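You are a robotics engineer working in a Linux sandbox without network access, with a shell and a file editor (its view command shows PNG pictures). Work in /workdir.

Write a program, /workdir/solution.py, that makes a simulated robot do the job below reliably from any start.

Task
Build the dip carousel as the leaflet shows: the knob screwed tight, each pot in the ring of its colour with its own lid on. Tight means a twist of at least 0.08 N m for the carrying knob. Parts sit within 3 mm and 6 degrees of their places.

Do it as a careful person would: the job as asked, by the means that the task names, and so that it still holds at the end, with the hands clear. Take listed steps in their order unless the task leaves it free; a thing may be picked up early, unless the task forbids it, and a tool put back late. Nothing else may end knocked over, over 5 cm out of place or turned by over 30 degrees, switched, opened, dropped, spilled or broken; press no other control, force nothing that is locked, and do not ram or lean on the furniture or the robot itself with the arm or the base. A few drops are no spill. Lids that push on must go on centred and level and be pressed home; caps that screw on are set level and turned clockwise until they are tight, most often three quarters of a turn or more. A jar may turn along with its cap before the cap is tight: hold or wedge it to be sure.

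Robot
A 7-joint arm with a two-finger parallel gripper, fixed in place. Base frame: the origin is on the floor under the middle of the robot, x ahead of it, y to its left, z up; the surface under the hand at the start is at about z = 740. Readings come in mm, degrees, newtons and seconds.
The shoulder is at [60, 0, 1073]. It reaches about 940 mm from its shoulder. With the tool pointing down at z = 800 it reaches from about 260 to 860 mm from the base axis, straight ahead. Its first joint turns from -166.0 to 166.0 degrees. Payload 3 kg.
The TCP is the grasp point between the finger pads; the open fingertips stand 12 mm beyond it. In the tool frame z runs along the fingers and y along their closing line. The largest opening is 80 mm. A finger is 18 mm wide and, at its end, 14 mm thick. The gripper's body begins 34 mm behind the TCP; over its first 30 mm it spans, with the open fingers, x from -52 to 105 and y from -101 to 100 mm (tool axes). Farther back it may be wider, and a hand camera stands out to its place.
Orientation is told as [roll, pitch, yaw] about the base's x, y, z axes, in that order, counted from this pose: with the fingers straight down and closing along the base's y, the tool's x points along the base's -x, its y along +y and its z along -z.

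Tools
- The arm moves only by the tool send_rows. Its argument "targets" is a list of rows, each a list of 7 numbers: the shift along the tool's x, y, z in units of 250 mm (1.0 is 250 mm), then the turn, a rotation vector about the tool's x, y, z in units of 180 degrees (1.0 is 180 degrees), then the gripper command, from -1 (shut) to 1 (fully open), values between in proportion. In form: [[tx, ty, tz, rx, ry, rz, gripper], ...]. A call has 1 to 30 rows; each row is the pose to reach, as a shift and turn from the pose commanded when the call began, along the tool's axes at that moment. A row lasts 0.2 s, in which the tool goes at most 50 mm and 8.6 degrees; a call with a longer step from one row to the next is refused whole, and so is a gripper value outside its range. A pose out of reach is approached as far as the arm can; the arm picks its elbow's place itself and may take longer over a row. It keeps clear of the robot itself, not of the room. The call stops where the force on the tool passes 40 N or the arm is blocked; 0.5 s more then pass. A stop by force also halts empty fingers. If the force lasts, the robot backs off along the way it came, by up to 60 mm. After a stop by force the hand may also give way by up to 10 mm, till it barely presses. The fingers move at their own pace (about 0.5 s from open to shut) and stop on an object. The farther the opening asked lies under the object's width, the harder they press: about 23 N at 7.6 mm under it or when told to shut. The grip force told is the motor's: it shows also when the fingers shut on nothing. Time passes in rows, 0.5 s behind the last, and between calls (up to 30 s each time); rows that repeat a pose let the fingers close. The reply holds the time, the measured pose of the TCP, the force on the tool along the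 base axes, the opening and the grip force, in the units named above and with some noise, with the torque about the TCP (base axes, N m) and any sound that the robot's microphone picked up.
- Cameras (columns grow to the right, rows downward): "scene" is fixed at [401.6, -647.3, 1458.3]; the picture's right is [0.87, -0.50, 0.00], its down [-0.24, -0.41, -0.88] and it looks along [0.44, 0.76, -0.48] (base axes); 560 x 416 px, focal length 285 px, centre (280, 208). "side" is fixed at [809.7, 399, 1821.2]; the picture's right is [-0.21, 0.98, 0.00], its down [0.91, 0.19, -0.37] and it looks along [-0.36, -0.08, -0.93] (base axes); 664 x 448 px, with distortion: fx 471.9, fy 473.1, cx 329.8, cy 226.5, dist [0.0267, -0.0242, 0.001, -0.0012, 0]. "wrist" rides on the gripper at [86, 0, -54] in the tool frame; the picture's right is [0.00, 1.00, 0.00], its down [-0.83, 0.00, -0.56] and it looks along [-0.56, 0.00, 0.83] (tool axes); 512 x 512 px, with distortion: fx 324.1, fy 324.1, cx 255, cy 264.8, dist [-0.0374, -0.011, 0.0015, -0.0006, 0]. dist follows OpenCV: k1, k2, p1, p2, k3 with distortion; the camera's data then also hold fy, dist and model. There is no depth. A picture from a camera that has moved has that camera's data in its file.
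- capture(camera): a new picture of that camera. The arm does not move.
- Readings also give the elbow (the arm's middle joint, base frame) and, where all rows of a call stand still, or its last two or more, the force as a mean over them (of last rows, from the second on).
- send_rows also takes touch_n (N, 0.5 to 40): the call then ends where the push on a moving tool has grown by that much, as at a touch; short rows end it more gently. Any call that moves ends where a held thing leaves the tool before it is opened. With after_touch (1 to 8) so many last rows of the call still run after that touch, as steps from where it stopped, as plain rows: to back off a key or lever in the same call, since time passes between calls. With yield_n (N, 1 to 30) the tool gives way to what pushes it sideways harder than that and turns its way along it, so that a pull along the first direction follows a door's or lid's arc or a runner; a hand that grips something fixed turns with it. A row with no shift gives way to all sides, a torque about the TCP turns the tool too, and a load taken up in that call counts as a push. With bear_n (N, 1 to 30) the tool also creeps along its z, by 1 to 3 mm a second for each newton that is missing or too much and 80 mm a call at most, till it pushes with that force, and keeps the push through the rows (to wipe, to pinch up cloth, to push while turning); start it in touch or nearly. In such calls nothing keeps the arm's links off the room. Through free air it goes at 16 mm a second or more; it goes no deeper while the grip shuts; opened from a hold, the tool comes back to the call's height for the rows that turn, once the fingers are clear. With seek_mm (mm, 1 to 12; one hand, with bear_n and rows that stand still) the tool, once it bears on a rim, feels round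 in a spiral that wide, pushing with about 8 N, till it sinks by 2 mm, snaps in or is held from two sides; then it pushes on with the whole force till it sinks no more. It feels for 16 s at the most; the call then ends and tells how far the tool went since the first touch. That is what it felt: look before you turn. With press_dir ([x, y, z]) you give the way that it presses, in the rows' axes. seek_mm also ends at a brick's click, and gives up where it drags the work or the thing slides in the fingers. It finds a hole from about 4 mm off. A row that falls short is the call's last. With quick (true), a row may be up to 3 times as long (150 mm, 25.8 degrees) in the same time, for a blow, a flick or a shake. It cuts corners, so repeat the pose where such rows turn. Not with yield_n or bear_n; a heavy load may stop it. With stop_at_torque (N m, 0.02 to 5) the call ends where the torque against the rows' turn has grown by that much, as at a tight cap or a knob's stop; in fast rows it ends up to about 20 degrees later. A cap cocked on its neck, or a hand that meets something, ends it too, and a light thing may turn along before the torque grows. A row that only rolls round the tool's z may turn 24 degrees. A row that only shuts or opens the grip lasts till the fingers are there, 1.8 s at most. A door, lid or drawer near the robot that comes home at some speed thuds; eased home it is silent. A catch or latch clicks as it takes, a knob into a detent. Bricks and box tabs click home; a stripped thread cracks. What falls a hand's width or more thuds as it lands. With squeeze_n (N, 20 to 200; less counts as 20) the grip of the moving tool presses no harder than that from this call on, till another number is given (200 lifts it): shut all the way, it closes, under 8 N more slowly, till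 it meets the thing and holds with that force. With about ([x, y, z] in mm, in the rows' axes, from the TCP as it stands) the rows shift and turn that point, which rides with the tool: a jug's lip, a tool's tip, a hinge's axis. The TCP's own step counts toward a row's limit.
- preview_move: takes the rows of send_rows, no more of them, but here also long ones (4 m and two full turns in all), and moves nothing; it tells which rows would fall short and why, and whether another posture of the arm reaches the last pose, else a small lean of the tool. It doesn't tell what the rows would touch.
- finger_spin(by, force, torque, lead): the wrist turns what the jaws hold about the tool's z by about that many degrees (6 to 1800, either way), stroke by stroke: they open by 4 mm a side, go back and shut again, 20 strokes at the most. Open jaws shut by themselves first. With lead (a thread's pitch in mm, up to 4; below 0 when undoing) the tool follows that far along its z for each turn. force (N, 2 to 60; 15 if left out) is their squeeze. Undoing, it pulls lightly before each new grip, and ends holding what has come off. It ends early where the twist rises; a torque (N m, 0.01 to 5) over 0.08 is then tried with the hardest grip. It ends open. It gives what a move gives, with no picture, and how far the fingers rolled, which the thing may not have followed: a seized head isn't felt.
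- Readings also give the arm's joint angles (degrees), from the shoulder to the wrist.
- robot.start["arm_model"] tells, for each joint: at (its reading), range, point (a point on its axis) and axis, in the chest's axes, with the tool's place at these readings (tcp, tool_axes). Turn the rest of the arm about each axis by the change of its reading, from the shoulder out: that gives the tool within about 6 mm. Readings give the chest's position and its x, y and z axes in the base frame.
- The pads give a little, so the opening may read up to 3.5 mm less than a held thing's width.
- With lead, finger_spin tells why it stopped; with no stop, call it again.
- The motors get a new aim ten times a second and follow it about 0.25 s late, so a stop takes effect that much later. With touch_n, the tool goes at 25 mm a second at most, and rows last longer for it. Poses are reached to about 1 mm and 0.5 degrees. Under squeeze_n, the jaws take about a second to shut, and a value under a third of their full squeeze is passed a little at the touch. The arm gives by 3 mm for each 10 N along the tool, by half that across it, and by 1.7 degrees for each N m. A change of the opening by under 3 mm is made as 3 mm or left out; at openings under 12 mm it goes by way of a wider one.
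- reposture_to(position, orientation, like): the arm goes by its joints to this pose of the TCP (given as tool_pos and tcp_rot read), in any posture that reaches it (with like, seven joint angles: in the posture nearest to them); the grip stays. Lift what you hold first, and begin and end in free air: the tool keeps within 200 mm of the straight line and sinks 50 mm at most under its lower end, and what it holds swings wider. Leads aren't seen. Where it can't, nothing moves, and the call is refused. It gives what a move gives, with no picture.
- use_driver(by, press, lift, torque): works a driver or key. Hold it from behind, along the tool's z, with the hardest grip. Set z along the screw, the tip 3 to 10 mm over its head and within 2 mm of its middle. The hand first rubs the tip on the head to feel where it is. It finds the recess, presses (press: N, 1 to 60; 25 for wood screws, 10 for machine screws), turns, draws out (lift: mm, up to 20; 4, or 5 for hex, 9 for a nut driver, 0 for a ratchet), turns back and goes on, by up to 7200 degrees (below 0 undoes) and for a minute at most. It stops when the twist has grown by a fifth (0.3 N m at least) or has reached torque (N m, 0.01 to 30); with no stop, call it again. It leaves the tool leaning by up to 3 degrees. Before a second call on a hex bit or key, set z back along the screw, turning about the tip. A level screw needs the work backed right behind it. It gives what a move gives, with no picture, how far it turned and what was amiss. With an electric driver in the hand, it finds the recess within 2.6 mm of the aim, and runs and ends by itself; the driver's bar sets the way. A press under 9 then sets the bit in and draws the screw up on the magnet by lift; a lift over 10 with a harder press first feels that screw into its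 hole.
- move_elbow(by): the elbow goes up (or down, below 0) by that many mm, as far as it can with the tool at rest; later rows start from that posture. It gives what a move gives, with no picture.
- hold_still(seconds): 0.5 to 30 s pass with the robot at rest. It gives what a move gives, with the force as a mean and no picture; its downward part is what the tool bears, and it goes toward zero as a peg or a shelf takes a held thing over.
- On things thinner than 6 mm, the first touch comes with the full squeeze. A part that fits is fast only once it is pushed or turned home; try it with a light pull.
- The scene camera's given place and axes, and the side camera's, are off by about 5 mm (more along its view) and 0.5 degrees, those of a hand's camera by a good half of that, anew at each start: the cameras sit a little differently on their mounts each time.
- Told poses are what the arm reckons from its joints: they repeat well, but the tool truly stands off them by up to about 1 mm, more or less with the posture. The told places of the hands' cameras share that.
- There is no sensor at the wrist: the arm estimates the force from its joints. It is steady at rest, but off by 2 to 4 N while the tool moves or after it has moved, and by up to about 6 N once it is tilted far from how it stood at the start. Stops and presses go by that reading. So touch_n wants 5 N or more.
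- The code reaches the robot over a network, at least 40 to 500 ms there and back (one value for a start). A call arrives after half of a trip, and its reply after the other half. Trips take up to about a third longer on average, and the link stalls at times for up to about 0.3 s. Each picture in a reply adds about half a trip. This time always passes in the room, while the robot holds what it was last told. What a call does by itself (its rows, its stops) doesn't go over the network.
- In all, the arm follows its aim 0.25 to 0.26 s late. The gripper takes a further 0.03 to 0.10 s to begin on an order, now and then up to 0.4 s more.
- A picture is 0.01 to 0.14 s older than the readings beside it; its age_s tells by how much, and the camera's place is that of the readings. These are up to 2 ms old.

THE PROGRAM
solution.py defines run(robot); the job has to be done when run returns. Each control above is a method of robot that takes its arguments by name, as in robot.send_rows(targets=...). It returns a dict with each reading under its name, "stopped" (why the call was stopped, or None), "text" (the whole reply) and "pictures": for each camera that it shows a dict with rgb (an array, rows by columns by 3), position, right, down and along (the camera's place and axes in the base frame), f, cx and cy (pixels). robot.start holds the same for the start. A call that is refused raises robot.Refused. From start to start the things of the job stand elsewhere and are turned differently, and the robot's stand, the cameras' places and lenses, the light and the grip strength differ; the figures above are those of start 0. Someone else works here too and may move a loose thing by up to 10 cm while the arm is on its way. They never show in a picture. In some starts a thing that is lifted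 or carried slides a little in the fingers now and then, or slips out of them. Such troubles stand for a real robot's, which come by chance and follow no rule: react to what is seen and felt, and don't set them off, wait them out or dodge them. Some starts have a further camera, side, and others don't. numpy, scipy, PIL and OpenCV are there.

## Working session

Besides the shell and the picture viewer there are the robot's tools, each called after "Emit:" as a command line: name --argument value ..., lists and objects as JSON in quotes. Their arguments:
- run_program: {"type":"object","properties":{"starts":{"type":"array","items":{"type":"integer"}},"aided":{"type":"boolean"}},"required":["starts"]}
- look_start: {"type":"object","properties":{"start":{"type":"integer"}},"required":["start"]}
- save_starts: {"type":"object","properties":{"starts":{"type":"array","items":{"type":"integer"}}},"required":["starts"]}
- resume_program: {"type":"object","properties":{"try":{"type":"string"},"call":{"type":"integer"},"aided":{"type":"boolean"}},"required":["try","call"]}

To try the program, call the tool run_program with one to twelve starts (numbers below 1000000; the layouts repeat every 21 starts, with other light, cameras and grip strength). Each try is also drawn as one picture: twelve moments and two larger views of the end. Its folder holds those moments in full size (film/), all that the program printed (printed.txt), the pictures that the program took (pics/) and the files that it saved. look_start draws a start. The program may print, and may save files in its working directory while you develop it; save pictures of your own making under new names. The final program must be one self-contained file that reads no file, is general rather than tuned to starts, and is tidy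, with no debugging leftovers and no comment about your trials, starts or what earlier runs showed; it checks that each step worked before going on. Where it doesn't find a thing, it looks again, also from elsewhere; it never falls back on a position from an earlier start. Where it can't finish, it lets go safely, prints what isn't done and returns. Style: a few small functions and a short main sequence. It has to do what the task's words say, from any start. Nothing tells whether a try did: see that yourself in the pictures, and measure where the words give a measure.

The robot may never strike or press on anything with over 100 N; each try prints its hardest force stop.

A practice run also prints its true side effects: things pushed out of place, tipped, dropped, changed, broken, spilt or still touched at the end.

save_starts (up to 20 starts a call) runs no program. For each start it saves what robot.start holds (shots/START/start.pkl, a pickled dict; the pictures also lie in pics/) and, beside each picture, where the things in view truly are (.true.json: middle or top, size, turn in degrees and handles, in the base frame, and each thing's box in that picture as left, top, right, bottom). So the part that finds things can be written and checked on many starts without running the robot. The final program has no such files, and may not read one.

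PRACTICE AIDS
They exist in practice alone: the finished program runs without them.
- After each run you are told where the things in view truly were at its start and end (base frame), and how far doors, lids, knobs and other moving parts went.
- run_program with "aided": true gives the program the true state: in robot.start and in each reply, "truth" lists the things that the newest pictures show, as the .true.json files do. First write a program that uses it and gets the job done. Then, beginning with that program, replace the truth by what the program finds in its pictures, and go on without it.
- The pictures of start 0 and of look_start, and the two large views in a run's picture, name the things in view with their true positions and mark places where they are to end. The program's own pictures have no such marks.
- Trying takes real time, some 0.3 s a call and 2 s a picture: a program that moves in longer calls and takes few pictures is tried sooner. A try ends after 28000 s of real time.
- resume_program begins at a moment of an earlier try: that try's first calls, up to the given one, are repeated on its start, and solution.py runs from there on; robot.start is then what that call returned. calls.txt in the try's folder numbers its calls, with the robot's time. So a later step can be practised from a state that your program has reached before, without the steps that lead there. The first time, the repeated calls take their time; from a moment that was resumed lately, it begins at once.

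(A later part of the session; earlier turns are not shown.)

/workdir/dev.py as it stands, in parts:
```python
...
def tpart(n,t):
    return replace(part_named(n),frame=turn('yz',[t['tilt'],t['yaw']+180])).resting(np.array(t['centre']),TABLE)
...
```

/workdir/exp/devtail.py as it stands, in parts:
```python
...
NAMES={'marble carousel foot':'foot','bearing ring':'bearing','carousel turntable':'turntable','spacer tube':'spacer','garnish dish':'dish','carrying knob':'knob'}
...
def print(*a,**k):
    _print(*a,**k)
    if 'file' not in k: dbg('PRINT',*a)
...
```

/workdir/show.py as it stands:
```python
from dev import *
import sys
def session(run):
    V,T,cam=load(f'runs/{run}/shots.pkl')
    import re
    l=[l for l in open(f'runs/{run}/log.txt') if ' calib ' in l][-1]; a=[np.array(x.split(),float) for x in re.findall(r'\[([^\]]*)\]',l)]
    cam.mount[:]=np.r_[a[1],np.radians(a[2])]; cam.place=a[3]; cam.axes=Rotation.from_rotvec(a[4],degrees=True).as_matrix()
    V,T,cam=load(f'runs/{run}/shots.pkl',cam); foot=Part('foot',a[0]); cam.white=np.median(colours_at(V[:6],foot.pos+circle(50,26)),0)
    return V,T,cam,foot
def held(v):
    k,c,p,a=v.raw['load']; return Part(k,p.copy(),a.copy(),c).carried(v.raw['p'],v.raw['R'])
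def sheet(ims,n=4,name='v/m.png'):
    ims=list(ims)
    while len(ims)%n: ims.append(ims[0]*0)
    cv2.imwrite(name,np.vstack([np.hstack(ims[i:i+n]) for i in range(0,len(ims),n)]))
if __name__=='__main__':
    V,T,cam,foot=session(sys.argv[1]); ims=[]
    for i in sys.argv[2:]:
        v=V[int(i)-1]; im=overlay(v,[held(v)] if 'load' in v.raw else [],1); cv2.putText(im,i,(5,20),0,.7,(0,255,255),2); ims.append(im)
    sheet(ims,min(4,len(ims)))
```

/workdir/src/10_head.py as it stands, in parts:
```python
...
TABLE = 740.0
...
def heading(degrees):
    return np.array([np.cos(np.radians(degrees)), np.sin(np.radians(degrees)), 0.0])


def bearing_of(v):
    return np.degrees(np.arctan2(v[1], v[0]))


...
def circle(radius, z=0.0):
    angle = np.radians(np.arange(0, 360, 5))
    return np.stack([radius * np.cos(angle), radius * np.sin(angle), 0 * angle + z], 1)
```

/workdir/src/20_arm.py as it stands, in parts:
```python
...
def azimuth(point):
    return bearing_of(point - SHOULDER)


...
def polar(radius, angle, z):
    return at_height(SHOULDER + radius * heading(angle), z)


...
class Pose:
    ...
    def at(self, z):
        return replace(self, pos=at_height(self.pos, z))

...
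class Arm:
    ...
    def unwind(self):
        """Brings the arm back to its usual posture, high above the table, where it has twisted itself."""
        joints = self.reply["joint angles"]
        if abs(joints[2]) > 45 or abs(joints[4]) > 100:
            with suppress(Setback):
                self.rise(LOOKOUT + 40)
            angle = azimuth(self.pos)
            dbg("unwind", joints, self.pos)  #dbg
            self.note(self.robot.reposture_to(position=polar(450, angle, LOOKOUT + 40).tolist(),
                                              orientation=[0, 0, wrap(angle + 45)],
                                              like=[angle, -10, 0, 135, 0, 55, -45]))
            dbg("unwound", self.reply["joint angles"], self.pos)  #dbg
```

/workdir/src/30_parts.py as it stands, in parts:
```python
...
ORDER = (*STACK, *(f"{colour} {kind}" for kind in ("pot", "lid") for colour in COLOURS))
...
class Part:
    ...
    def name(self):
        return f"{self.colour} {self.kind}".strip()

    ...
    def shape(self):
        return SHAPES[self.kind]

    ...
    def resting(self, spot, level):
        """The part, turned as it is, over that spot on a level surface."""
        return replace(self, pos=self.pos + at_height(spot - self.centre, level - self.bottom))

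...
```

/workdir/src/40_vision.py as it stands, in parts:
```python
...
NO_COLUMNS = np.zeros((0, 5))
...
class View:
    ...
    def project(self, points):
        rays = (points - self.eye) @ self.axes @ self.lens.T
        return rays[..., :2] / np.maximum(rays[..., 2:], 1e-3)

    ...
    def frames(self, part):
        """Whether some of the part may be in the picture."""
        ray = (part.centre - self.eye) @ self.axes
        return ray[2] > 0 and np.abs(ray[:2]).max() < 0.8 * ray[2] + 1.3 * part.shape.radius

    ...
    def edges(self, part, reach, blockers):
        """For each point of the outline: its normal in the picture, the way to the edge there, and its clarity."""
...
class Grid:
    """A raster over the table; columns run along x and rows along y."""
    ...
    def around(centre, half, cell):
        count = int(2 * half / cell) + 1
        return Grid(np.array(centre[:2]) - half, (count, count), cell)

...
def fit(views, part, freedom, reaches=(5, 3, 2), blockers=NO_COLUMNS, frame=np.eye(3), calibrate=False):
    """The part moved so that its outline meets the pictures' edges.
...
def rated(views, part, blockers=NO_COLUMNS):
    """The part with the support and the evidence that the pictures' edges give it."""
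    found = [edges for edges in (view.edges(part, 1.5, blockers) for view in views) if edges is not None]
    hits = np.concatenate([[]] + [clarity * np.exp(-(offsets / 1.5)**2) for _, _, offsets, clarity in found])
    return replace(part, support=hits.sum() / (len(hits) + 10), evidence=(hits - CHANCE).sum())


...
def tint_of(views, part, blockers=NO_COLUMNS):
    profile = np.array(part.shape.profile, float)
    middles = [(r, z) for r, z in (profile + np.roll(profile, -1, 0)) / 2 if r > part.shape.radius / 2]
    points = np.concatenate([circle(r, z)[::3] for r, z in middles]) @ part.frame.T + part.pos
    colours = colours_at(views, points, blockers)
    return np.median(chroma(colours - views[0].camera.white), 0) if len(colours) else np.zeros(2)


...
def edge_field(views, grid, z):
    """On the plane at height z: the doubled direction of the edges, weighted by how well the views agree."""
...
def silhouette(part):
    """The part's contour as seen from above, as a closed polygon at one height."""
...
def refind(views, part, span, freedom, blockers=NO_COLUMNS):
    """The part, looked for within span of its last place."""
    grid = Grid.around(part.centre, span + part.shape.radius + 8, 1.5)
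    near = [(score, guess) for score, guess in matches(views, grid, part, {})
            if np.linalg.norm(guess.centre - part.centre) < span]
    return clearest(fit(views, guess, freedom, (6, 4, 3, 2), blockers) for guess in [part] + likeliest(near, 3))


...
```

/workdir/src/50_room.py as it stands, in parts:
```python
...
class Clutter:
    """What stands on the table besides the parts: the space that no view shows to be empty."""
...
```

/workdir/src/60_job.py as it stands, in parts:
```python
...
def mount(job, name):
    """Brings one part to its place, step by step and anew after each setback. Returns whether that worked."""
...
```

```bash
cd /workdir && cat > t19.py <<'E'
from show import *
V,T,cam,foot=session(sys.argv[1])
T0={}
for v in V[:23]:
    for t in v.raw['truth']: T0.setdefault(NAMES.get(t['name'],t['name']),t)
P=[tpart(n,T0[n]) for n in (*ORDER,'foot')]
print(cam.mount[:3],np.degrees(cam.mount[3:]))
for i,v in enumerate(V[:23]):
    s=v.raw; ax=np.stack([s['right'],s['down'],s['along']],1)
    d=(np.array(s['position'])-v.told_eye); a=Rotation.from_matrix(v.told_axes.T@ax).as_rotvec(degrees=True)
    # per part pixel shift
    out=[]
    for p in P:
        if v.frames(p) and v.edges(p,1.5,NO_COLUMNS) is not None:
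            q=fit([v],p,(5,5,0,0,0,0),(6,4,3,2))
            if q.support>0.45: out.append(f"{p.name[:1]}{p.kind[:2]}{np.round(v.project(p.centre)).astype(int)}{np.round(v.project(q.centre)-v.project(p.centre),1)}")
    print(i+1,np.round(d,1),np.round(a,2),' '.join(out[:5]))
E
python t19.py 020_start64
```

```text
[ 1.04 -0.41  0.82] [ 0.36  0.29 -0.16]
1 [-0.1 -0.9  0. ] [ 0.04 -0.03  0.01] bbe[470 300][-3.  -0.3] ttu[444 414][-2.2 -1.2] ssp[322 252][-1.3  0.8] kkn[170 307][ 1.1 -0.6] rpo[-24 248][3.1 1.1]
2 [0.5 0.1 0.2] [ 0.07  0.17 -0.01] ssp[ 35 182][6.3 3.6] rpo[ 64 516][ 1.6 -3.1] rli[ 53 267][3.7 1.5] yli[121  35][3.1 8. ] ffo[248 262][ 0.2 -0.4]
3 [ 0.2 -1.   0.4] [-0.05 -0.   -0.05] ttu[525 446][-2.  -2.4] bpo[ 2 21][2.8 5.7] rli[204  39][0.7 5.7] yli[422 137][-3.5  3.9]
4 [ 1.1 -1.9  0. ] [ 0.1  -0.06 -0.15] bbe[313 351][-1. -1.] ttu[144 365][ 1.5 -0.4] ssp[453 250][-5.1  1. ] ddi[255 386][-0.7 -1.8] yli[352 309][-1.7 -0.4]
5 [ 2.  -0.8  0.3] [ 0.2  -0.06 -0.02] bbe[  5 304][ 4.3 -0.3] ssp[232 374][ 0.6 -2.1] bpo[436 366][-4.   0.6] ppo[537 277][-3.8  0.6] yli[127 329][ 2.7 -0.3]
6 [ 0.5 -1.6  0.1] [-0.02 -0.12 -0.1 ] bbe[109 313][ 2.5 -1.4] ttu[ 42 404][ 0.4 -1.2] ddi[148 384][ 1.4 -2.3] yli[ 40 252][3.3 0.1]
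7 [ 0.  -1.   0.3] [-0.05  0.   -0.11] bbe[328 325][-1.1 -1.5] ttu[289 430][-0.7 -2. ] ssp[191 239][0.6 0.3] kkn[ 21 255][ 3.4 -0.5] bpo[ -5 190][2.8 1.3]
8 [-0.1 -0.7  0.2] [-0.04 -0.02 -0.1 ] ssp[398 220][-2.6  1.2] kkn[245 302][-0.2 -1.2] rpo[ 56 272][3.3 0.7] ypo[139 323][ 1.6 -0.1] gpo[272 349][ 0.1 -0.5]
9 [ 0.3 -0.   0.3] [ 0.04  0.03 -0.11] rpo[280 306][-0.2  0.4] gpo[509 297][-1.5  0.2] bpo[425 226][-2.4  1.9] ppo[427 311][-1.6  0.7] bli[408 128][-1.7  3.5]
10 [ 0.1 -0.3  0.3] [-0.01  0.08 -0.03] ypo[401 201][-2.4  1.6] bpo[477  48][-3.6  4.8] ppo[478 181][-2.8  2.6]
11 [-0.2 -0.6  0.1] [-0.05 -0.01 -0.04] kkn[343 169][-1.6  2.1] rpo[119 162][2.9 2.9] ypo[218 220][1.3 1.2] bpo[303  99][1.2 1. ] rli[447  33][-2.7  4.6]
12 [ 0.1 -0.8  0.2] [-0.01  0.01 -0.02] ttu[513 329][-2.8 -0.6] ssp[357  64][-2.5  5.2] ypo[ 28 176][3.7 2.9] bpo[130  83][2.5 4.2] ppo[106 205][2.3 2.7]
13 [ 0.1 -0.8  0.2] [ 0.01 -0.08 -0.02] bbe[354 212][-1.6  0.7] ttu[307 370][-0.1 -0.9] ssp[185  71][1.2 4.6] ddi[417 294][-2.4 -0.7] gpo[  0 193][3.8 2.2]
14 [ 0.3 -1.6  0. ] [ 0.02 -0.11 -0.04] bbe[175 215][1.9 1. ] ttu[108 358][ 2.1 -0.3] ssp[5 8][4.5 5.8] ddi[226 314][ 0.6 -1.1] yli[ 91 136][2.1 2.8]
15 [-0.  -1.4 -0.5] [-0.   -0.08 -0.11] bbe[274  96][0.2 3.5] ttu[213 280][0.8 0.7] ddi[336 211][-1.4  1.1] yli[169   1][1. 6.] ffo[-31  61][4.8 5. ]
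16 [ 0.2 -0.9  0.1] [ 0.01  0.03 -0.07] ttu[504 243][-2.7  0.8] gpo[152 118][2.2 3.5] ppo[37 60][3.7 5.4] ffo[318 113][-2.7  2.8]
17 [-0.1 -0.3  0.1] [ 0.06 -0.01 -0.04] ypo[254  92][0.6 4.8] gpo[454  95][-2.8  4.7] ppo[343  92][-1.6  5. ]
18 [0.4 0.3 0. ] [ 0.05  0.01 -0.01] 
19 [0.7 0.1 0.2] [ 0.04  0.03 -0.05] rpo[496 305][-1.6 -0.3] pli[464 141][-2.3  1.5]
20 [ 0.2 -0.1  0.6] [-0.03  0.07 -0.05] ypo[343 393][-1. -1.] gpo[496 371][-3.1 -1.1] rli[498 210][-3.9  1.3] gli[475 126][-3.4  2.1] bli[370 191][-2.2  1.5]
21 [ 0.2 -0.6  0.2] [-0.09 -0.05 -0.07] bbe[523 326][-0.9  0.1] ssp[354 278][-1.9 -0.1] kkn[197 359][ 0.5 -1.7] rpo[  3 302][ 2.9 -0.5] bpo[171 299][ 1.2 -0.4]
22 [ 0.3 -1.   0.4] [ 0.01 -0.07  0.  ] bbe[269 397][ 0.1 -2.2] ttu[214 546][0.6 1.5] ssp[135 273][2.  0.4] ddi[327 481][-1.  -3.7] rli[ 80 247][2.2 0.7]
23 [ 0.8 -1.5  0.6] [ 0.01 -0.11 -0.07] 
```

```bash
cd /workdir && cat > t20.py <<'E'
from show import *
from scipy.optimize import least_squares
def job(run):
    V,T,cam,foot=session(run)
    T0={}
    for v in V[:23]:
        for t in v.raw['truth']: T0.setdefault(NAMES.get(t['name'],t['name']),t)
    P=[tpart(n,T0[n]) for n in (*ORDER,'foot') if n!='knob']
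    obs=[]
    for v in V[:23]:
        for k,p in enumerate(P):
            if v.frames(p) and v.edges(p,1.5,NO_COLUMNS) is not None:
                q=fit([v],p,(5,5,3,0,0,0),(8,6,4,3,2))
                if q.support>0.42:
                    pts,nrm,off,cl=v.edges(q,2,NO_COLUMNS); keep=cl>0.6
                    pix=v.project(pts)+nrm*off[:,None]
                    obs.append((v,k,(pts-q.pos+p.pos)[keep][::3],pix[keep][::3],nrm[keep][::3]))
    def res(x,mask):
        x=x*mask; out=[]
        for v,k,pts,pix,nrm in obs:
            eye=v.told_eye+v.told_axes@x[:3]; ax=v.told_axes@cv2.Rodrigues(np.radians(x[3:6]))[0]
            l=(pts-eye)@ax; u=l[:,:2]/l[:,2:]; r2=(u**2).sum(1,keepdims=True)
            u=u*(1+x[6]/100+x[9]/100*r2)*[1,1+x[10]/100]*324.1+v.lens[:2,2]+x[7:9]
            out.append(((u-pix)*nrm).sum(1))
        return np.concatenate(out)
    for mask in ([1]*6+[0]*5,[1]*7+[0]*4,[1]*11):
        r=least_squares(res,np.zeros(11),args=(np.array(mask),),loss='soft_l1',f_scale=0.7)
        print(run,np.round(r.x,2),'med',np.round(np.median(abs(r.fun)),2))
    print('   used',np.round(cam.mount[:3],2),np.round(np.degrees(cam.mount[3:]),2))
for r in sys.argv[1:]: job(r)
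E
python t20.py 020_start{63,64,65,66,67,68,70}
```

```text
020_start63 [ 2.19 -1.06  2.17 -0.15 -0.16  0.18  0.    0.    0.    0.    0.  ] med 0.46
020_start63 [ 2.12 -1.13  0.74 -0.17 -0.15  0.18  0.43  0.    0.    0.    0.  ] med 0.46
020_start63 [ 1.91 -1.53  1.41 -0.07 -0.22  0.18  0.3  -0.66 -0.92 -0.08  0.03] med 0.44
   used [ 1.99 -0.25  1.72] [ 0.03 -0.09  0.01]
020_start64 [ 1.15 -2.73 -5.64  0.09  0.26 -0.15  0.    0.    0.    0.    0.  ] med 0.49
020_start64 [ 1.15 -2.72 -5.56  0.09  0.26 -0.15 -0.02  0.    0.    0.    0.  ] med 0.49
020_start64 [ 1.02 -2.71 -4.9   0.18  0.24 -0.15 -0.16 -0.27 -0.56  0.04 -0.1 ] med 0.49
   used [ 1.04 -0.41  0.82] [ 0.36  0.29 -0.16]
020_start65 [-0.38  1.27  1.27 -0.22 -0.19  0.41  0.    0.    0.    0.    0.  ] med 0.52
020_start65 [-0.3   1.17 -1.94 -0.25 -0.2   0.41  0.96  0.    0.    0.    0.  ] med 0.5
020_start65 [-0.4   0.71 -1.63 -0.24 -0.22  0.4   0.84 -0.24 -0.42 -0.03  0.17] med 0.49
   used [-0.91  2.01  0.91] [-0.03 -0.03  0.09]
020_start66 [-0.57 -0.11  3.27 -0.16  0.16 -0.16  0.    0.    0.    0.    0.  ] med 0.65
020_start66 [-0.63 -0.39  0.9  -0.21  0.16 -0.16  0.67  0.    0.    0.    0.  ] med 0.65
020_start66 [-0.52  0.38  0.19 -0.32  0.2  -0.16  0.83  0.33  1.32  0.13 -0.14] med 0.64
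   used [-0.07  0.25  3.23] [-0.11  0.18  0.01]
020_start67 [-1.06  1.65  1.09 -0.24  0.31  0.06  0.    0.    0.    0.    0.  ] med 0.45
020_start67 [-1.09  1.55 -0.01 -0.26  0.31  0.06  0.33  0.    0.    0.    0.  ] med 0.44
020_start67 [-1.37  1.76  0.01 -0.23  0.25  0.06  0.33 -0.69  0.01  0.08 -0.1 ] med 0.44
   used [-1.06  2.25  0.64] [-0.14  0.29  0.02]
020_start68 [-1.06  1.02 -1.53  0.24  0.5  -0.14  0.    0.    0.    0.    0.  ] med 0.5
020_start68 [-1.02  1.11 -0.78  0.26  0.5  -0.14 -0.22  0.    0.    0.    0.  ] med 0.5
020_start68 [-1.64  2.19 -1.14  0.22  0.41 -0.12 -0.05 -1.17  1.14  0.03 -0.32] med 0.48
   used [-0.21  1.02 -1.25] [ 0.11  0.31 -0.21]
020_start70 [-0.18  0.95 -4.42 -0.31 -0.06  0.02  0.    0.    0.    0.    0.  ] med 0.5
020_start70 [-0.24  0.87 -5.55 -0.33 -0.05  0.02  0.33  0.    0.    0.    0.  ] med 0.5
020_start70 [-0.19  0.7  -5.35 -0.3  -0.04  0.02  0.28  0.08 -0.32 -0.01  0.04] med 0.5
   used [-0.48  1.48 -4.73] [-0.2   0.05  0.03]
```

```bash
cd /workdir && cat > t21.py <<'E'
from show import *
for run in sys.argv[1:]:
    V,T,cam,foot0=session(run); views=V[1:5]; out=[]
    for d in (-9,-6,-3,0,3,6,9):
        cam.mount[:]=0; cam.mount[2]=d
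        foot=refind(views[1:2],replace(foot0,pos=foot0.pos+[3,-3,0]),30,(10,10,0,0,0,0))
        foot=fit(views,foot,(10,10,0,0,0,0),(12,8,6,4,3,2,2),calibrate=True)
        a=(cam.mount[2],foot.support)
        cam.mount[:]=0; cam.mount[2]=d
        foot=refind(views[1:2],replace(foot0,pos=foot0.pos+[3,-3,0]),30,(10,10,0,0,0,0))
        foot=fit(views,foot,(10,10,0,0,0,0),(8,5,3,2,2,2),calibrate=True)
        out.append(f"{a[0]:.1f}:{a[1]:.2f}|{cam.mount[2]:.1f}:{foot.support:.2f}")
    print(run,*out)
E
python t21.py 020_start{63,64,65,66,67,68,70}; sed -n 1,60p runs/020_start66/log.txt | grep -v unw | cut -c1-250 | sed -n '1,2p;15,60p'
```

```text
020_start63 1.6:0.70|1.6:0.70 1.7:0.70|1.7:0.70 1.7:0.70|1.7:0.70 1.7:0.70|1.7:0.70 1.7:0.70|1.7:0.70 1.8:0.70|1.8:0.70 1.8:0.70|8.2:0.56
020_start64 -6.0:0.62|-6.0:0.62 0.7:0.53|0.6:0.53 0.8:0.53|0.8:0.53 0.8:0.53|0.9:0.53 0.9:0.53|0.9:0.53 1.0:0.53|1.0:0.53 1.1:0.53|9.2:0.22
020_start65 0.8:0.68|0.8:0.68 0.9:0.68|0.9:0.69 0.9:0.69|0.9:0.69 0.9:0.69|0.9:0.68 0.9:0.69|0.9:0.69 1.0:0.69|1.0:0.69 1.0:0.68|1.0:0.69
020_start66 3.1:0.63|3.1:0.63 3.2:0.63|3.2:0.63 3.2:0.63|3.2:0.63 3.2:0.63|3.2:0.63 3.3:0.63|3.3:0.63 3.3:0.63|3.3:0.63 3.4:0.63|3.4:0.63
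020_start67 0.6:0.68|0.6:0.68 0.6:0.68|0.6:0.68 0.6:0.68|0.6:0.68 0.6:0.68|0.6:0.68 0.7:0.68|0.7:0.68 0.7:0.68|0.7:0.68 0.7:0.68|0.7:0.68
020_start68 -1.3:0.68|-1.3:0.68 -1.3:0.68|-1.3:0.68 -1.3:0.68|-1.3:0.68 -1.3:0.68|-1.3:0.68 -1.2:0.68|-1.2:0.68 -1.2:0.68|-1.2:0.68 5.7:0.56|5.7:0.56
020_start70 -4.8:0.69|-4.8:0.69 -4.8:0.69|-4.8:0.69 -4.8:0.69|-4.8:0.69 -4.7:0.69|-4.7:0.70 -4.7:0.69|-4.7:0.69 -4.7:0.69|-4.7:0.69 -4.6:0.70|1.2:0.37
#11 p5 t20 calib [649.67 291.25 740.00] [-0.07 0.25 3.23] [-0.11 0.18 0.01] [86.20 0.85 -54.30] [-26.92 -26.78 86.98] [0.64 0.51 0.62 0.68]
#48 p23 t71 survey turntable:0.68 bearing:0.65 yellow lid:0.63 red lid:0.63 blue lid:0.59 dish:0.58 purple lid:0.55 blue pot:0.55 green lid:0.53 green pot:0.52 yellow pot:0.52 red pot:0.51 purple pot:0.49 spacer:0.44 knob:0.43/90 missing set()
#81 p29 t188 down turntable [0 0] yaw-az 43.69 tilt -5.00 above end 0.40 [0.60 2.20 -1.00] q [19.70 34.80 6.50 105.50 -0.30 36.20 -44.70] [41.91 -47.95] T[650, 290, 832] y-27 t0
#88 p31 t201    foot [0.66 -1.79 0.00] 0.52 0.49
#88 p31 t201 inspect turntable 0.55 [-0.02 -0.20 -0.16] 0.60 T[650, 290, 793] y-27 t0
#88 p31 t201 costs spacer 5.87 False
#88 p31 t201 pick spacer yaw-az 91.44 tilt 0 r 619.40
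#91 p32 t213 confirm spacer 0.05 [-0.02 0.13 0.00] [-10.97 -1220.25 0.00]
#91 p32 t213 PRINT the spacer is not where it was
#91 p32 t213    state [446.40 -484.40 843.00] 39.70 [-27.40 33.50 -25.00 111.00 21.50 40.00 -105.50] T[457, 736, 765] y-105 t0
#97 p34 t231 rings -117.51 [0.72 0.72 0.72 0.74 0.75]
#97 p34 t231 inspect spacer 0.17 [-0.89 -0.33 -3.04] 3.37 T[457, 736, 765] y-105 t0
#136 p52 t286 survey yellow lid:0.65 blue lid:0.64 red lid:0.63 dish:0.61 purple lid:0.55 yellow pot:0.53 green lid:0.52 blue pot:0.50 green pot:0.49 red pot:0.49 purple pot:0.47 knob:0.41/90 missing {'spacer'}
#148 p55 t328 PRINT the spacer was not found
#148 p55 t328    state [604.60 -332.70 1066.50] 79.60 [-44.50 18.50 18.10 95.00 -16.00 71.30 114.70] T[457, 736, 765] y-105 t0
#154 p57 t352 rings -117.57 [0.73 0.71 0.72 0.73 0.75]
#154 p57 t352 inspect spacer 0.16 [-0.10 0.12 -2.43] 2.37 T[457, 736, 765] y-105 t0
#193 p75 t406 survey red lid:0.67 yellow lid:0.67 blue lid:0.61 purple lid:0.59 dish:0.56 green lid:0.55 red pot:0.53 green pot:0.51 purple pot:0.51 blue pot:0.51 yellow pot:0.50 knob:0.43/90 missing {'spacer'}
#200 p78 t442    found spacer [566.90 -560.57 873.12] lean 13.90 sup 0.30 ev 15.94 False T[457, 736, 765] y-105 t0
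#200 p78 t442 costs spacer inf False
#200 p78 t442 PRINT there is no room to take the spacer
#200 p78 t442    state [368.30 -535.90 936.20] 79.60 [-46.90 22.50 -16.60 109.50 20.80 51.90 -109.30] T[457, 736, 765] y-105 t0
#206 p80 t466 rings -117.45 [0.72 0.71 0.71 0.74 0.76]
#206 p80 t466 inspect spacer 0.16 [-0.48 -0.04 -2.62] 2.90 T[457, 736, 765] y-105 t0
#245 p98 t521 survey red lid:0.66 yellow lid:0.66 blue lid:0.62 dish:0.60 purple lid:0.60 green lid:0.55 yellow pot:0.52 blue pot:0.52 red pot:0.51 green pot:0.51 purple pot:0.48 spacer:0.46 knob:0.41/90 missing set()
#262 p104 t581 PRINT the spacer was not found
#262 p104 t581    state [687.10 -430.00 1023.20] 79.60 [-16.00 49.50 -29.60 55.90 12.40 79.90 94.00] T[457, 736, 765] y-105 t0
#268 p106 t605 rings -117.47 [0.72 0.72 0.70 0.73 0.76]
#268 p106 t605 inspect spacer 0.18 [-0.60 0.15 -2.71] 3.15 T[457, 736, 765] y-105 t0
```

```bash
cd /workdir && cat > t22.py <<'E'
from show import *
V,T,cam,foot=session(sys.argv[1]); n=sys.argv[2]
T0={}
for v in V[:23]:
    for t in v.raw['truth']: T0.setdefault(NAMES.get(t['name'],t['name']),t)
p=tpart(n,T0[n]); 
if len(sys.argv)>3: p=p.resting(np.array([*map(float,sys.argv[3:5]),0]),TABLE)
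q=fit(V[1:23],p,(5,5,0,0,0,15)); print(q.support,q.evidence,q.centre-p.centre,np.linalg.norm(tint_of(V[1:23],q)))
ims=[]
for i,v in enumerate(V[:23]):
    if v.frames(q) and v.edges(q,1.5,NO_COLUMNS) is not None:
        c=v.project(q.centre); im=cv2.getRectSubPix(v.rgb[:,:,::-1].astype(np.uint8),(90,90),tuple(map(float,c))); im=cv2.resize(im,None,fx=3,fy=3,interpolation=cv2.INTER_CUBIC)
        cv2.putText(im,f"{i+1} {rated([v],q).support:.2f}",(5,20),0,.7,(0,255,255),2); ims.append(im)
sheet(ims,6,f'v/m{len(sys.argv)}.png')
E
python t22.py 020_start66 spacer; python t22.py 020_start66 spacer 446 -484; python -c "
import cv2,numpy as np
cv2.imwrite('/workdir/v/m1.png',np.vstack([cv2.imread('/workdir/v/m3.png'),cv2.imread('/workdir/v/m5.png')]))"
```

```text
0.5701085166944778 183.20610313104498 [-0.42653201  0.60326888  0.        ] 0.0982816371202964
0.4440395439497203 25.50011257077091 [ 0.04944846 -0.39733356  0.        ] 0.04392744113701742
```

View /workdir/v/m1.png

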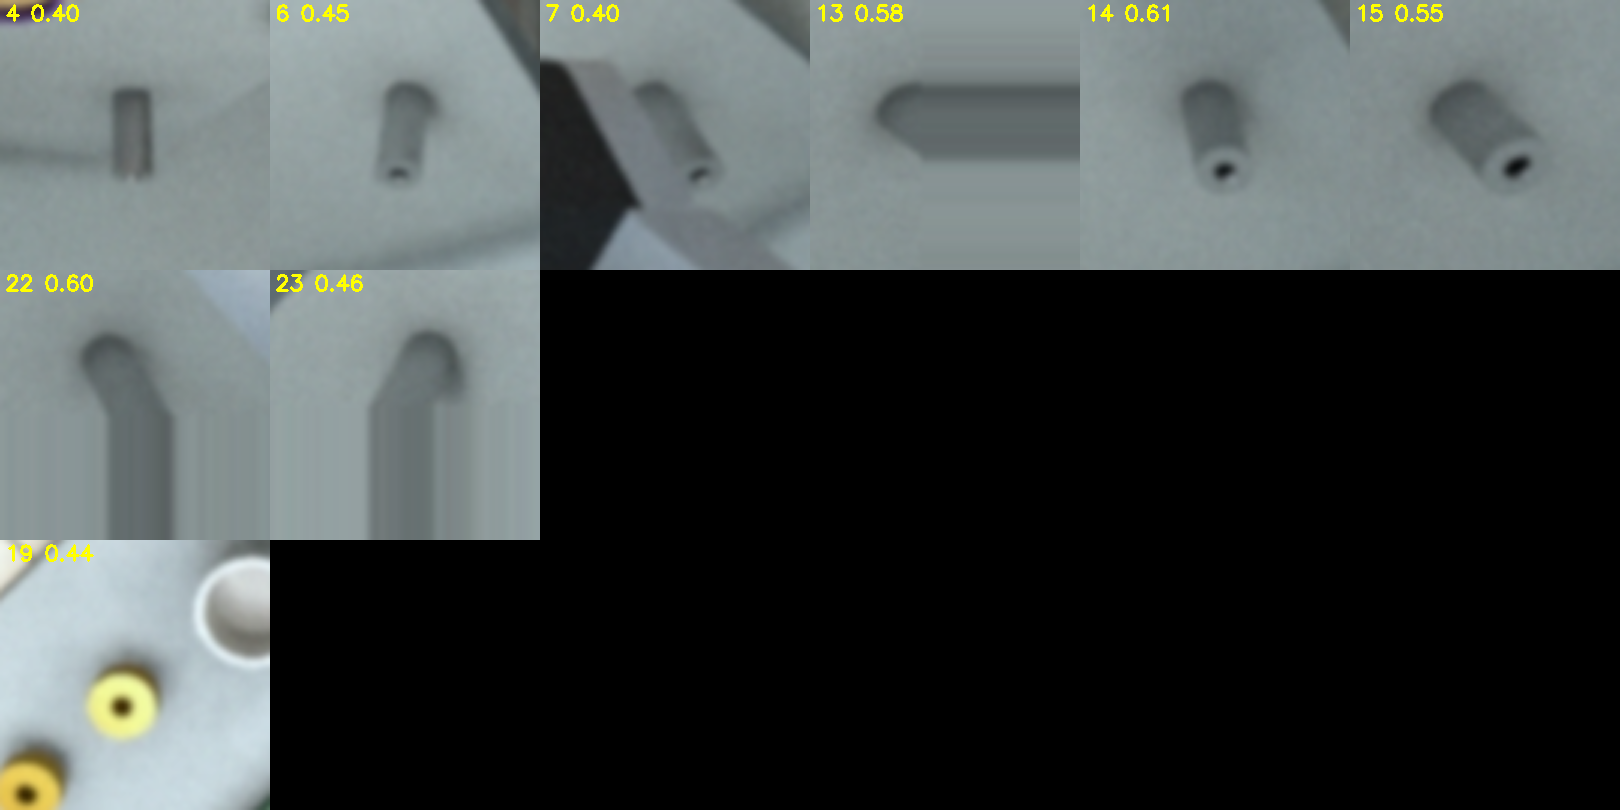

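```bash
cd /workdir && cat > t23.py <<'E'
from show import *
def score_map(V,grid,polys,fields):
    tot=0; W=0
    for polygon,w in polys:
        z=round(polygon[:,2].mean())
        if z not in fields: fields[z]=edge_field(V,grid,z)
        half = int(np.abs(polygon[:, :2]).max() / grid.cell) + 2
        kernel = np.zeros((2 * half + 1, 2 * half + 1, 2), np.float32)
        for start, end in zip(polygon, np.roll(polygon, -1, 0)):
            side = np.linalg.norm(end - start)
            cells = np.round(np.linspace(start, end, int(side) + 1, endpoint=False) / grid.cell + half).astype(int)
            np.add.at(kernel, (cells[:, 1], cells[:, 0]), -heading(2 * bearing_of(end - start))[:2] * side / len(cells))
        kernel /= np.linalg.norm(kernel, axis=2).sum()
        tot=tot+w*sum(cv2.filter2D(np.ascontiguousarray(fields[z][..., i]), -1, kernel[..., i]) for i in (0, 1)); W+=w
    return tot/W
for run in sys.argv[1:]:
    V,T,cam,foot=session(run); V=V[1:23]
    if '64' in run: cam.mount[:]=[1.15,-2.7,-5.6,*np.radians([.09,.26,-.15])]
    T0={}
    for v in V:
        for t in v.raw['truth']: T0.setdefault(NAMES.get(t['name'],t['name']),t)
    grid=Grid.around(polar(500, azimuth(foot.pos), 0), 720, 2.5); fields={}; out=[]
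    for kind in ('bearing','turntable','spacer','dish','pot','lid'):
        m=Part(kind,np.array([0,0,TABLE])); rims=[m.shape.profile[i] for i in m.shape.rims]
        alts={'top':[(silhouette(m),1)],'all':[(circle(r,z+TABLE),1) for r,z in rims if z>0 or r>10]}
        o=kind+':'
        for k,polys in alts.items():
            sc=score_map(V,grid,polys,fields); rows,cols=np.nonzero((sc==cv2.dilate(sc,np.ones((7,7),np.uint8)))&(sc>0.02))
            order=np.argsort(-sc[rows,cols]); pts=grid.corner+grid.cell*np.c_[cols,rows][order]; worst=(0,9)
            for n in ORDER:
                if n.endswith(kind):
                    d=np.linalg.norm(pts-T0[n]['centre'][:2],axis=1); i=np.nonzero(d<5)[0]
                    worst=max(worst,(i[0],sc[rows,cols][order][i[0]]) if len(i) else (999,0))
            o+=f" {worst[0]}/{worst[1]:.2f}"
        out.append(o)
    print(run[4:],' | '.join(out))
E
python t23.py 020_start{63,64,65,66,67,68,70}
```

```text
start63 bearing: 5/0.76 0/9.00 | turntable: 0/9.00 0/9.00 | spacer: 0/9.00 0/9.00 | dish: 5/0.71 1/0.63 | pot: 4/0.81 4/0.72 | lid: 10/0.73 6/0.46
start64 bearing: 3/0.80 0/9.00 | turntable: 0/9.00 0/9.00 | spacer: 1/0.68 0/9.00 | dish: 5/0.64 3/0.57 | pot: 4/0.82 4/0.75 | lid: 9/0.74 5/0.48
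start65 bearing: 5/0.74 0/9.00 | turntable: 0/9.00 0/9.00 | spacer: 0/9.00 0/9.00 | dish: 5/0.69 0/9.00 | pot: 4/0.79 4/0.74 | lid: 11/0.68 9/0.44
start66 bearing: 5/0.78 0/9.00 | turntable: 0/9.00 0/9.00 | spacer: 26/0.31 0/9.00 | dish: 5/0.69 3/0.61 | pot: 4/0.81 4/0.77 | lid: 10/0.77 5/0.46
start67 bearing: 5/0.82 0/9.00 | turntable: 0/9.00 0/9.00 | spacer: 0/9.00 0/9.00 | dish: 5/0.65 3/0.61 | pot: 4/0.81 4/0.73 | lid: 10/0.69 6/0.46
start68 bearing: 4/0.81 0/9.00 | turntable: 0/9.00 0/9.00 | spacer: 0/9.00 0/9.00 | dish: 5/0.72 1/0.63 | pot: 4/0.80 4/0.74 | lid: 10/0.75 5/0.51
start70 bearing: 5/0.81 0/9.00 | turntable: 0/9.00 0/9.00 | spacer: 0/9.00 0/9.00 | dish: 6/0.59 5/0.54 | pot: 4/0.78 4/0.74 | lid: 11/0.67 7/0.45
```

```bash
cd /workdir && grep -n "" runs/020_start67/log.txt | sed -n '/purple pot yaw/,$p' | head -24 | cut -c1-300; echo; grep -A1 -B6 "PRINT" runs/020_start68/log.txt | grep -v "^--" | sed -n '10,60p' | cut -c1-260
```

```text
108:#274 p65 t785 pick purple pot yaw-az 71.06 tilt -15 r 500.35
109:#277 p66 t796 confirm purple pot 0.61 [-0.01 0.33 0.00] [-0.74 0.10 0.00]
110:#280 p66 t802 grip 47.50 [0.04 -0.30 0.10] q [6.20 25.80 -6.00 134.30 50.00 22.00 -116.10] [19.78 -108.33]
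111:#284 p67 t811    load purple pot still 0.56 moved 0.62 [-1.13 0.00 0.42] 0.32 TRUE [0.34 0.25 0.32] 0
112:#286 p67 t815 down purple pot [0 0] yaw-az -81.84 tilt -15.10 above end -0.10 [-0.70 0.50 0.50] q [90.80 53.80 -51.70 102.50 35.70 44.40 66.20] [41.19 101.44] T[547, 436, 812] y-43 t0
113:#289 p67 t820 unwind [93.70 48.40 -56.10 103.50 31.40 48.80 67.10] [547.10 435.20 1099.90]
114:#290 p67 t824 unwound [41.00 -18.30 0.70 134.00 0.00 64.10 -45.10] [395.30 299.10 1099.40]
115:#296 p69 t840 rings -149.55 [0.68 0.69 0.69 0.74 0.69]
116:#296 p69 t840 inspect purple pot 0.70 [-0.04 -0.24 0.63] 0.59 T[547, 436, 812] y-43 t0
117:#296 p69 t840 costs red lid 3.60 False
118:#296 p69 t840 pick red lid yaw-az 86.09 tilt 0 r 782.35
119:#297 p69 t848 STOP send_rows stopped in row 21: the force on the tool passed its limit at 52 N (the readings are from after the stop); the commanded pose is now the measured one [848.80 53.60 957.40] 28.20
120:#297 p69 t848 PRINT the arm did not get to its pose (stopped in row 21: the force on the tool passed its limit at 52 N (the readings are from after the stop); the commanded pose is now the measured one)
121:#297 p69 t848    state [848.80 53.60 957.40] 28.20 [-8.50 49.10 19.80 65.80 -17.70 59.30 -77.70] T[841, 53, 755] y57 t0
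122:#297 p69 t848 costs red lid 3.60 False
123:#297 p69 t848 pick red lid yaw-az 86.09 tilt 0 r 782.35
124:#298 p69 t849 STOP send_rows stopped in row 2: the force on the tool passed its limit at 46 N (the readings are from after the stop); the commanded pose is now the measured one [847.10 54.80 960.10] 28.20
125:#298 p69 t849 PRINT the arm did not get to its pose (stopped in row 2: the force on the tool passed its limit at 46 N (the readings are from after the stop); the commanded pose is now the measured one)
126:#298 p69 t849    state [847.10 54.80 960.10] 28.20 [-8.10 50.40 20.00 62.40 -16.80 63.60 -78.20] T[841, 53, 755] y57 t0
127:#298 p69 t849 costs red lid 3.60 False
128:#298 p69 t849 pick red lid yaw-az 86.09 tilt 0 r 782.35
129:#299 p69 t851 STOP send_rows stopped in row 2: the force on the tool passed its limit at 51 N (the readings are from after the stop); the commanded pose is now the measured one [846.00 55.10 961.70] 28.20
130:#299 p69 t851 PRINT the arm did not get to its pose (stopped in row 2: the force on the tool passed its limit at 51 N (the readings are from after the stop); the commanded pose is now the measured one)
131:#299 p69 t851    state [846.00 55.10 961.70] 28.20 [-7.80 51.10 20.00 60.40 -16.30 65.90 -78.20] T[841, 53, 755] y57 t0

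#197 p65 t432 down knob [-3.60 0] yaw-az 160.89 tilt 56.23 above end 6.74 [-2.30 1.30 0.20] q [32.10 38.10 -16.90 96.50 -125.40 11.20 -35.10] [19.43 -60.04] T[752, 240, 890] y-180 t8
#199 p65 t435 down knob [0 1.80] yaw-az 160.93 tilt 56.23 above end 8.62 [-0.80 2.10 1.20] q [32.40 37.40 -17.40 97.50 -124.00 10.90 -36.10] [19.56 -58.70] T[749, 237, 892] y180 t6
#201 p65 t437 down knob [0 -1.80] yaw-az 160.66 tilt 56.23 above end 5.25 [-0.30 1.90 2.60] q [32.30 37.80 -16.60 97.50 -125.60 12.40 -34.60] [19.70 -59.22] T[750, 240, 889] y180 t0
#203 p65 t440 down knob [5.40 0] yaw-az 160.65 tilt 56.23 above end 6.83 [4.60 2.50 0.50] q [32.50 37.10 -16.80 98.20 -124.60 11.80 -35.50] [19.93 -57.42] T[748, 240, 890] y179 t8
#205 p65 t442 down knob [-5.40 0] yaw-az 160.93 tilt 56.23 above end 5.83 [-4.30 2.20 1.20] q [31.60 37.90 -16.30 96.90 -125.30 11.10 -35.30] [19.34 -60.59] T[751, 240, 889] y179 t2
#205 p65 t442 PRINT the knob does not go in
#205 p65 t442    state [749.60 240.40 896.00] 30.80 [31.60 37.90 -16.30 96.90 -125.30 11.10 -35.30] T[751, 240, 889] y179 t2
#206 p65 t449 PRINT the arm did not get to its pose (out of reach)
#206 p65 t449    state [535.80 499.80 818.90] 30.80 [58.20 61.20 -0.50 64.40 -43.00 85.70 -46.10] T[535, 499, 812] y119 t7
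#437 p115 t1134 inspect green lid 0.55 [0.66 -0.32 -0.19] 0.31 T[683, 226, 842] y-11 t0
#437 p115 t1134    twin 0.55 [0.30]
#437 p115 t1134 inspect blue lid 0.53 [0.15 0.20 0.27] 0.10 T[742, 170, 842] y-65 t0
#437 p115 t1134    twin 0.53 [0.32]
#437 p115 t1134 inspect purple lid 0.53 [-0.38 -0.05 0.19] 0.24 T[813, 210, 842] y-49 t0
#437 p115 t1134    twin 0.53 [0.30]
#438 p115 t1137 PRINT The carousel is built.
#438 p115 t1137 cpu 170.38
```

```bash
cd /workdir && ls runs/020_start67/ runs/020_start67/film; sed -n '295,300p' runs/020_start67/calls.txt | cut -c1-400
```

```text
runs/020_start67/:
calls.txt
film
film.png
log.txt
pics
printed.txt
shots.pkl
solution.py

runs/020_start67/film:
00_0s.png
01_29s.png
02_56s.png
03_103s.png
04_133s.png
05_186s.png
06_255s.png
07_319s.png
08_406s.png
09_550s.png
10_737s.png
11_873s.png
295 839.7 s send_rows
296 839.9 s capture
297 847.9 s send_rows
298 849.4 s send_rows
299 851.1 s send_rows
300 852.8 s send_rows
```

View /workdir/runs/020_start67/film.png

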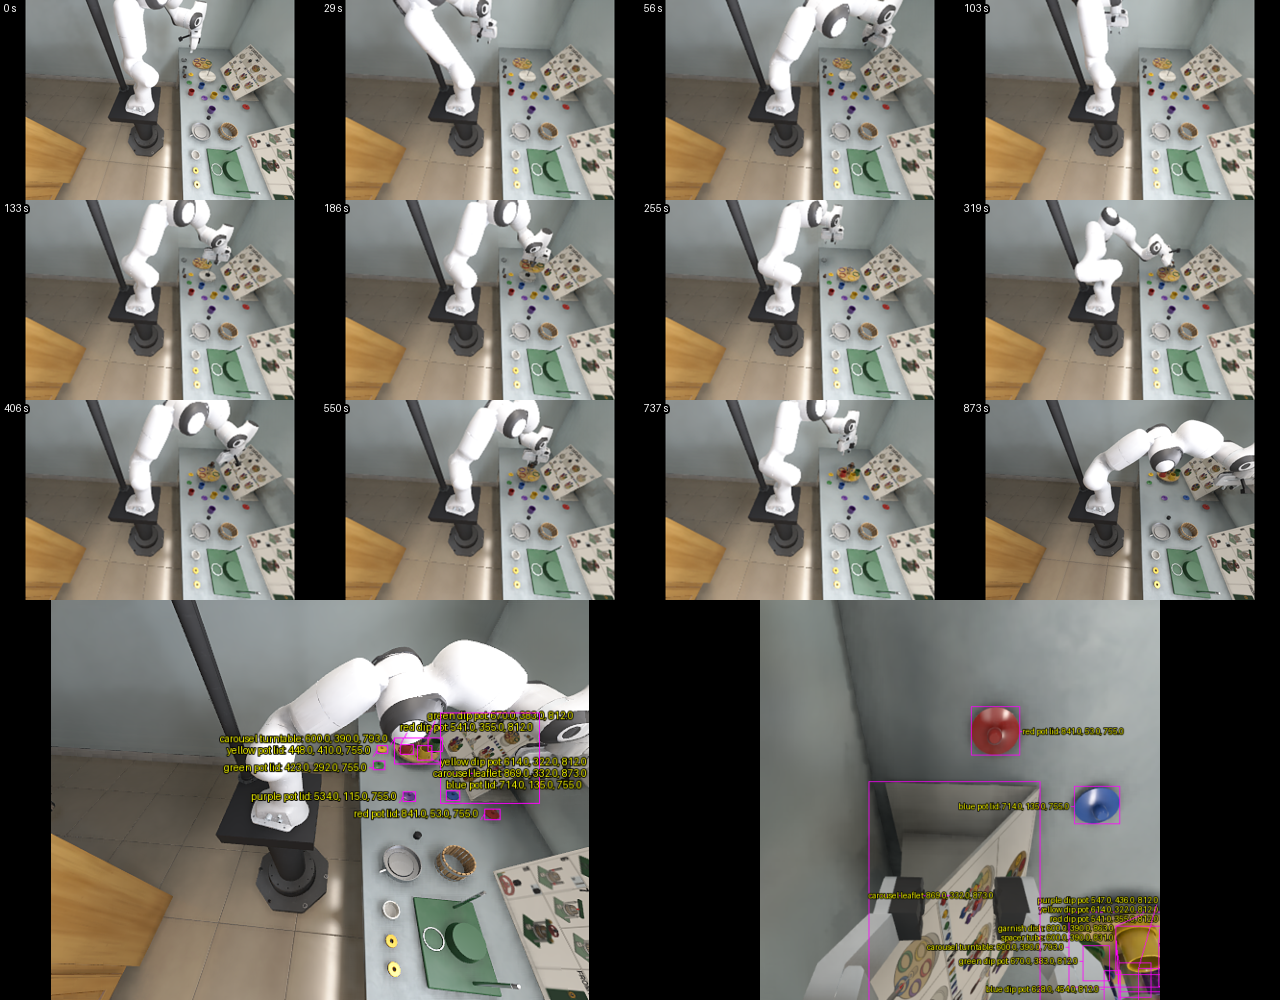

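```bash
cd /workdir && cat > t24.py <<'E'
from show import *
ims=[]
for run in sys.argv[1:]:
    V,T,cam,foot=session(run); V=V[1:23]
    if '64' in run: cam.mount[:]=[1.15,-2.7,-5.6,*np.radians([.09,.26,-.15])]
    T0={}
    for v in V:
        for t in v.raw['truth']: T0.setdefault(NAMES.get(t['name'],t['name']),t)
    P=[tpart(n,T0[n]) for n in (*ORDER,'foot')]
    c=Clutter(V,P,foot)
    im=cv2.applyColorMap((c.heights*8*255/320).clip(0,255).astype(np.uint8),cv2.COLORMAP_JET); im=cv2.resize(im,None,fx=4,fy=4,interpolation=cv2.INTER_NEAREST)
    px=lambda p:tuple(np.round(((np.array(p[:2])-c.grid.corner)/8+.5)*4).astype(int))
    for p in P: cv2.circle(im,px(p.centre),int(p.shape.radius/2),(255,255,255),1)
    for n,t in T0.items():
        if 'leaflet' in n:
            if run==sys.argv[1]: print(t)
            a=heading(t['yaw']); b=heading(t['yaw']+90); C=np.array(t['centre']); s=t['size']
            cv2.polylines(im,[np.array([px(C+i*a*s[0]/2+j*b*s[1]/2) for i,j in((1,1),(1,-1),(-1,-1),(-1,1))])],True,(255,0,255),1)
    ims.append(im[20:660,200:660])
sheet(ims,4)
E
python t24.py 020_start{67,63,64,65,66,68,70}
```

```text
{'name': 'carousel leaflet', 'centre': [869.0, 332.0, 873.0], 'size': [420.0, 193.0, 265.0], 'yaw': -87.0, 'tilt': 0, 'foot_top_z': [740.0, 1005.0]}
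```

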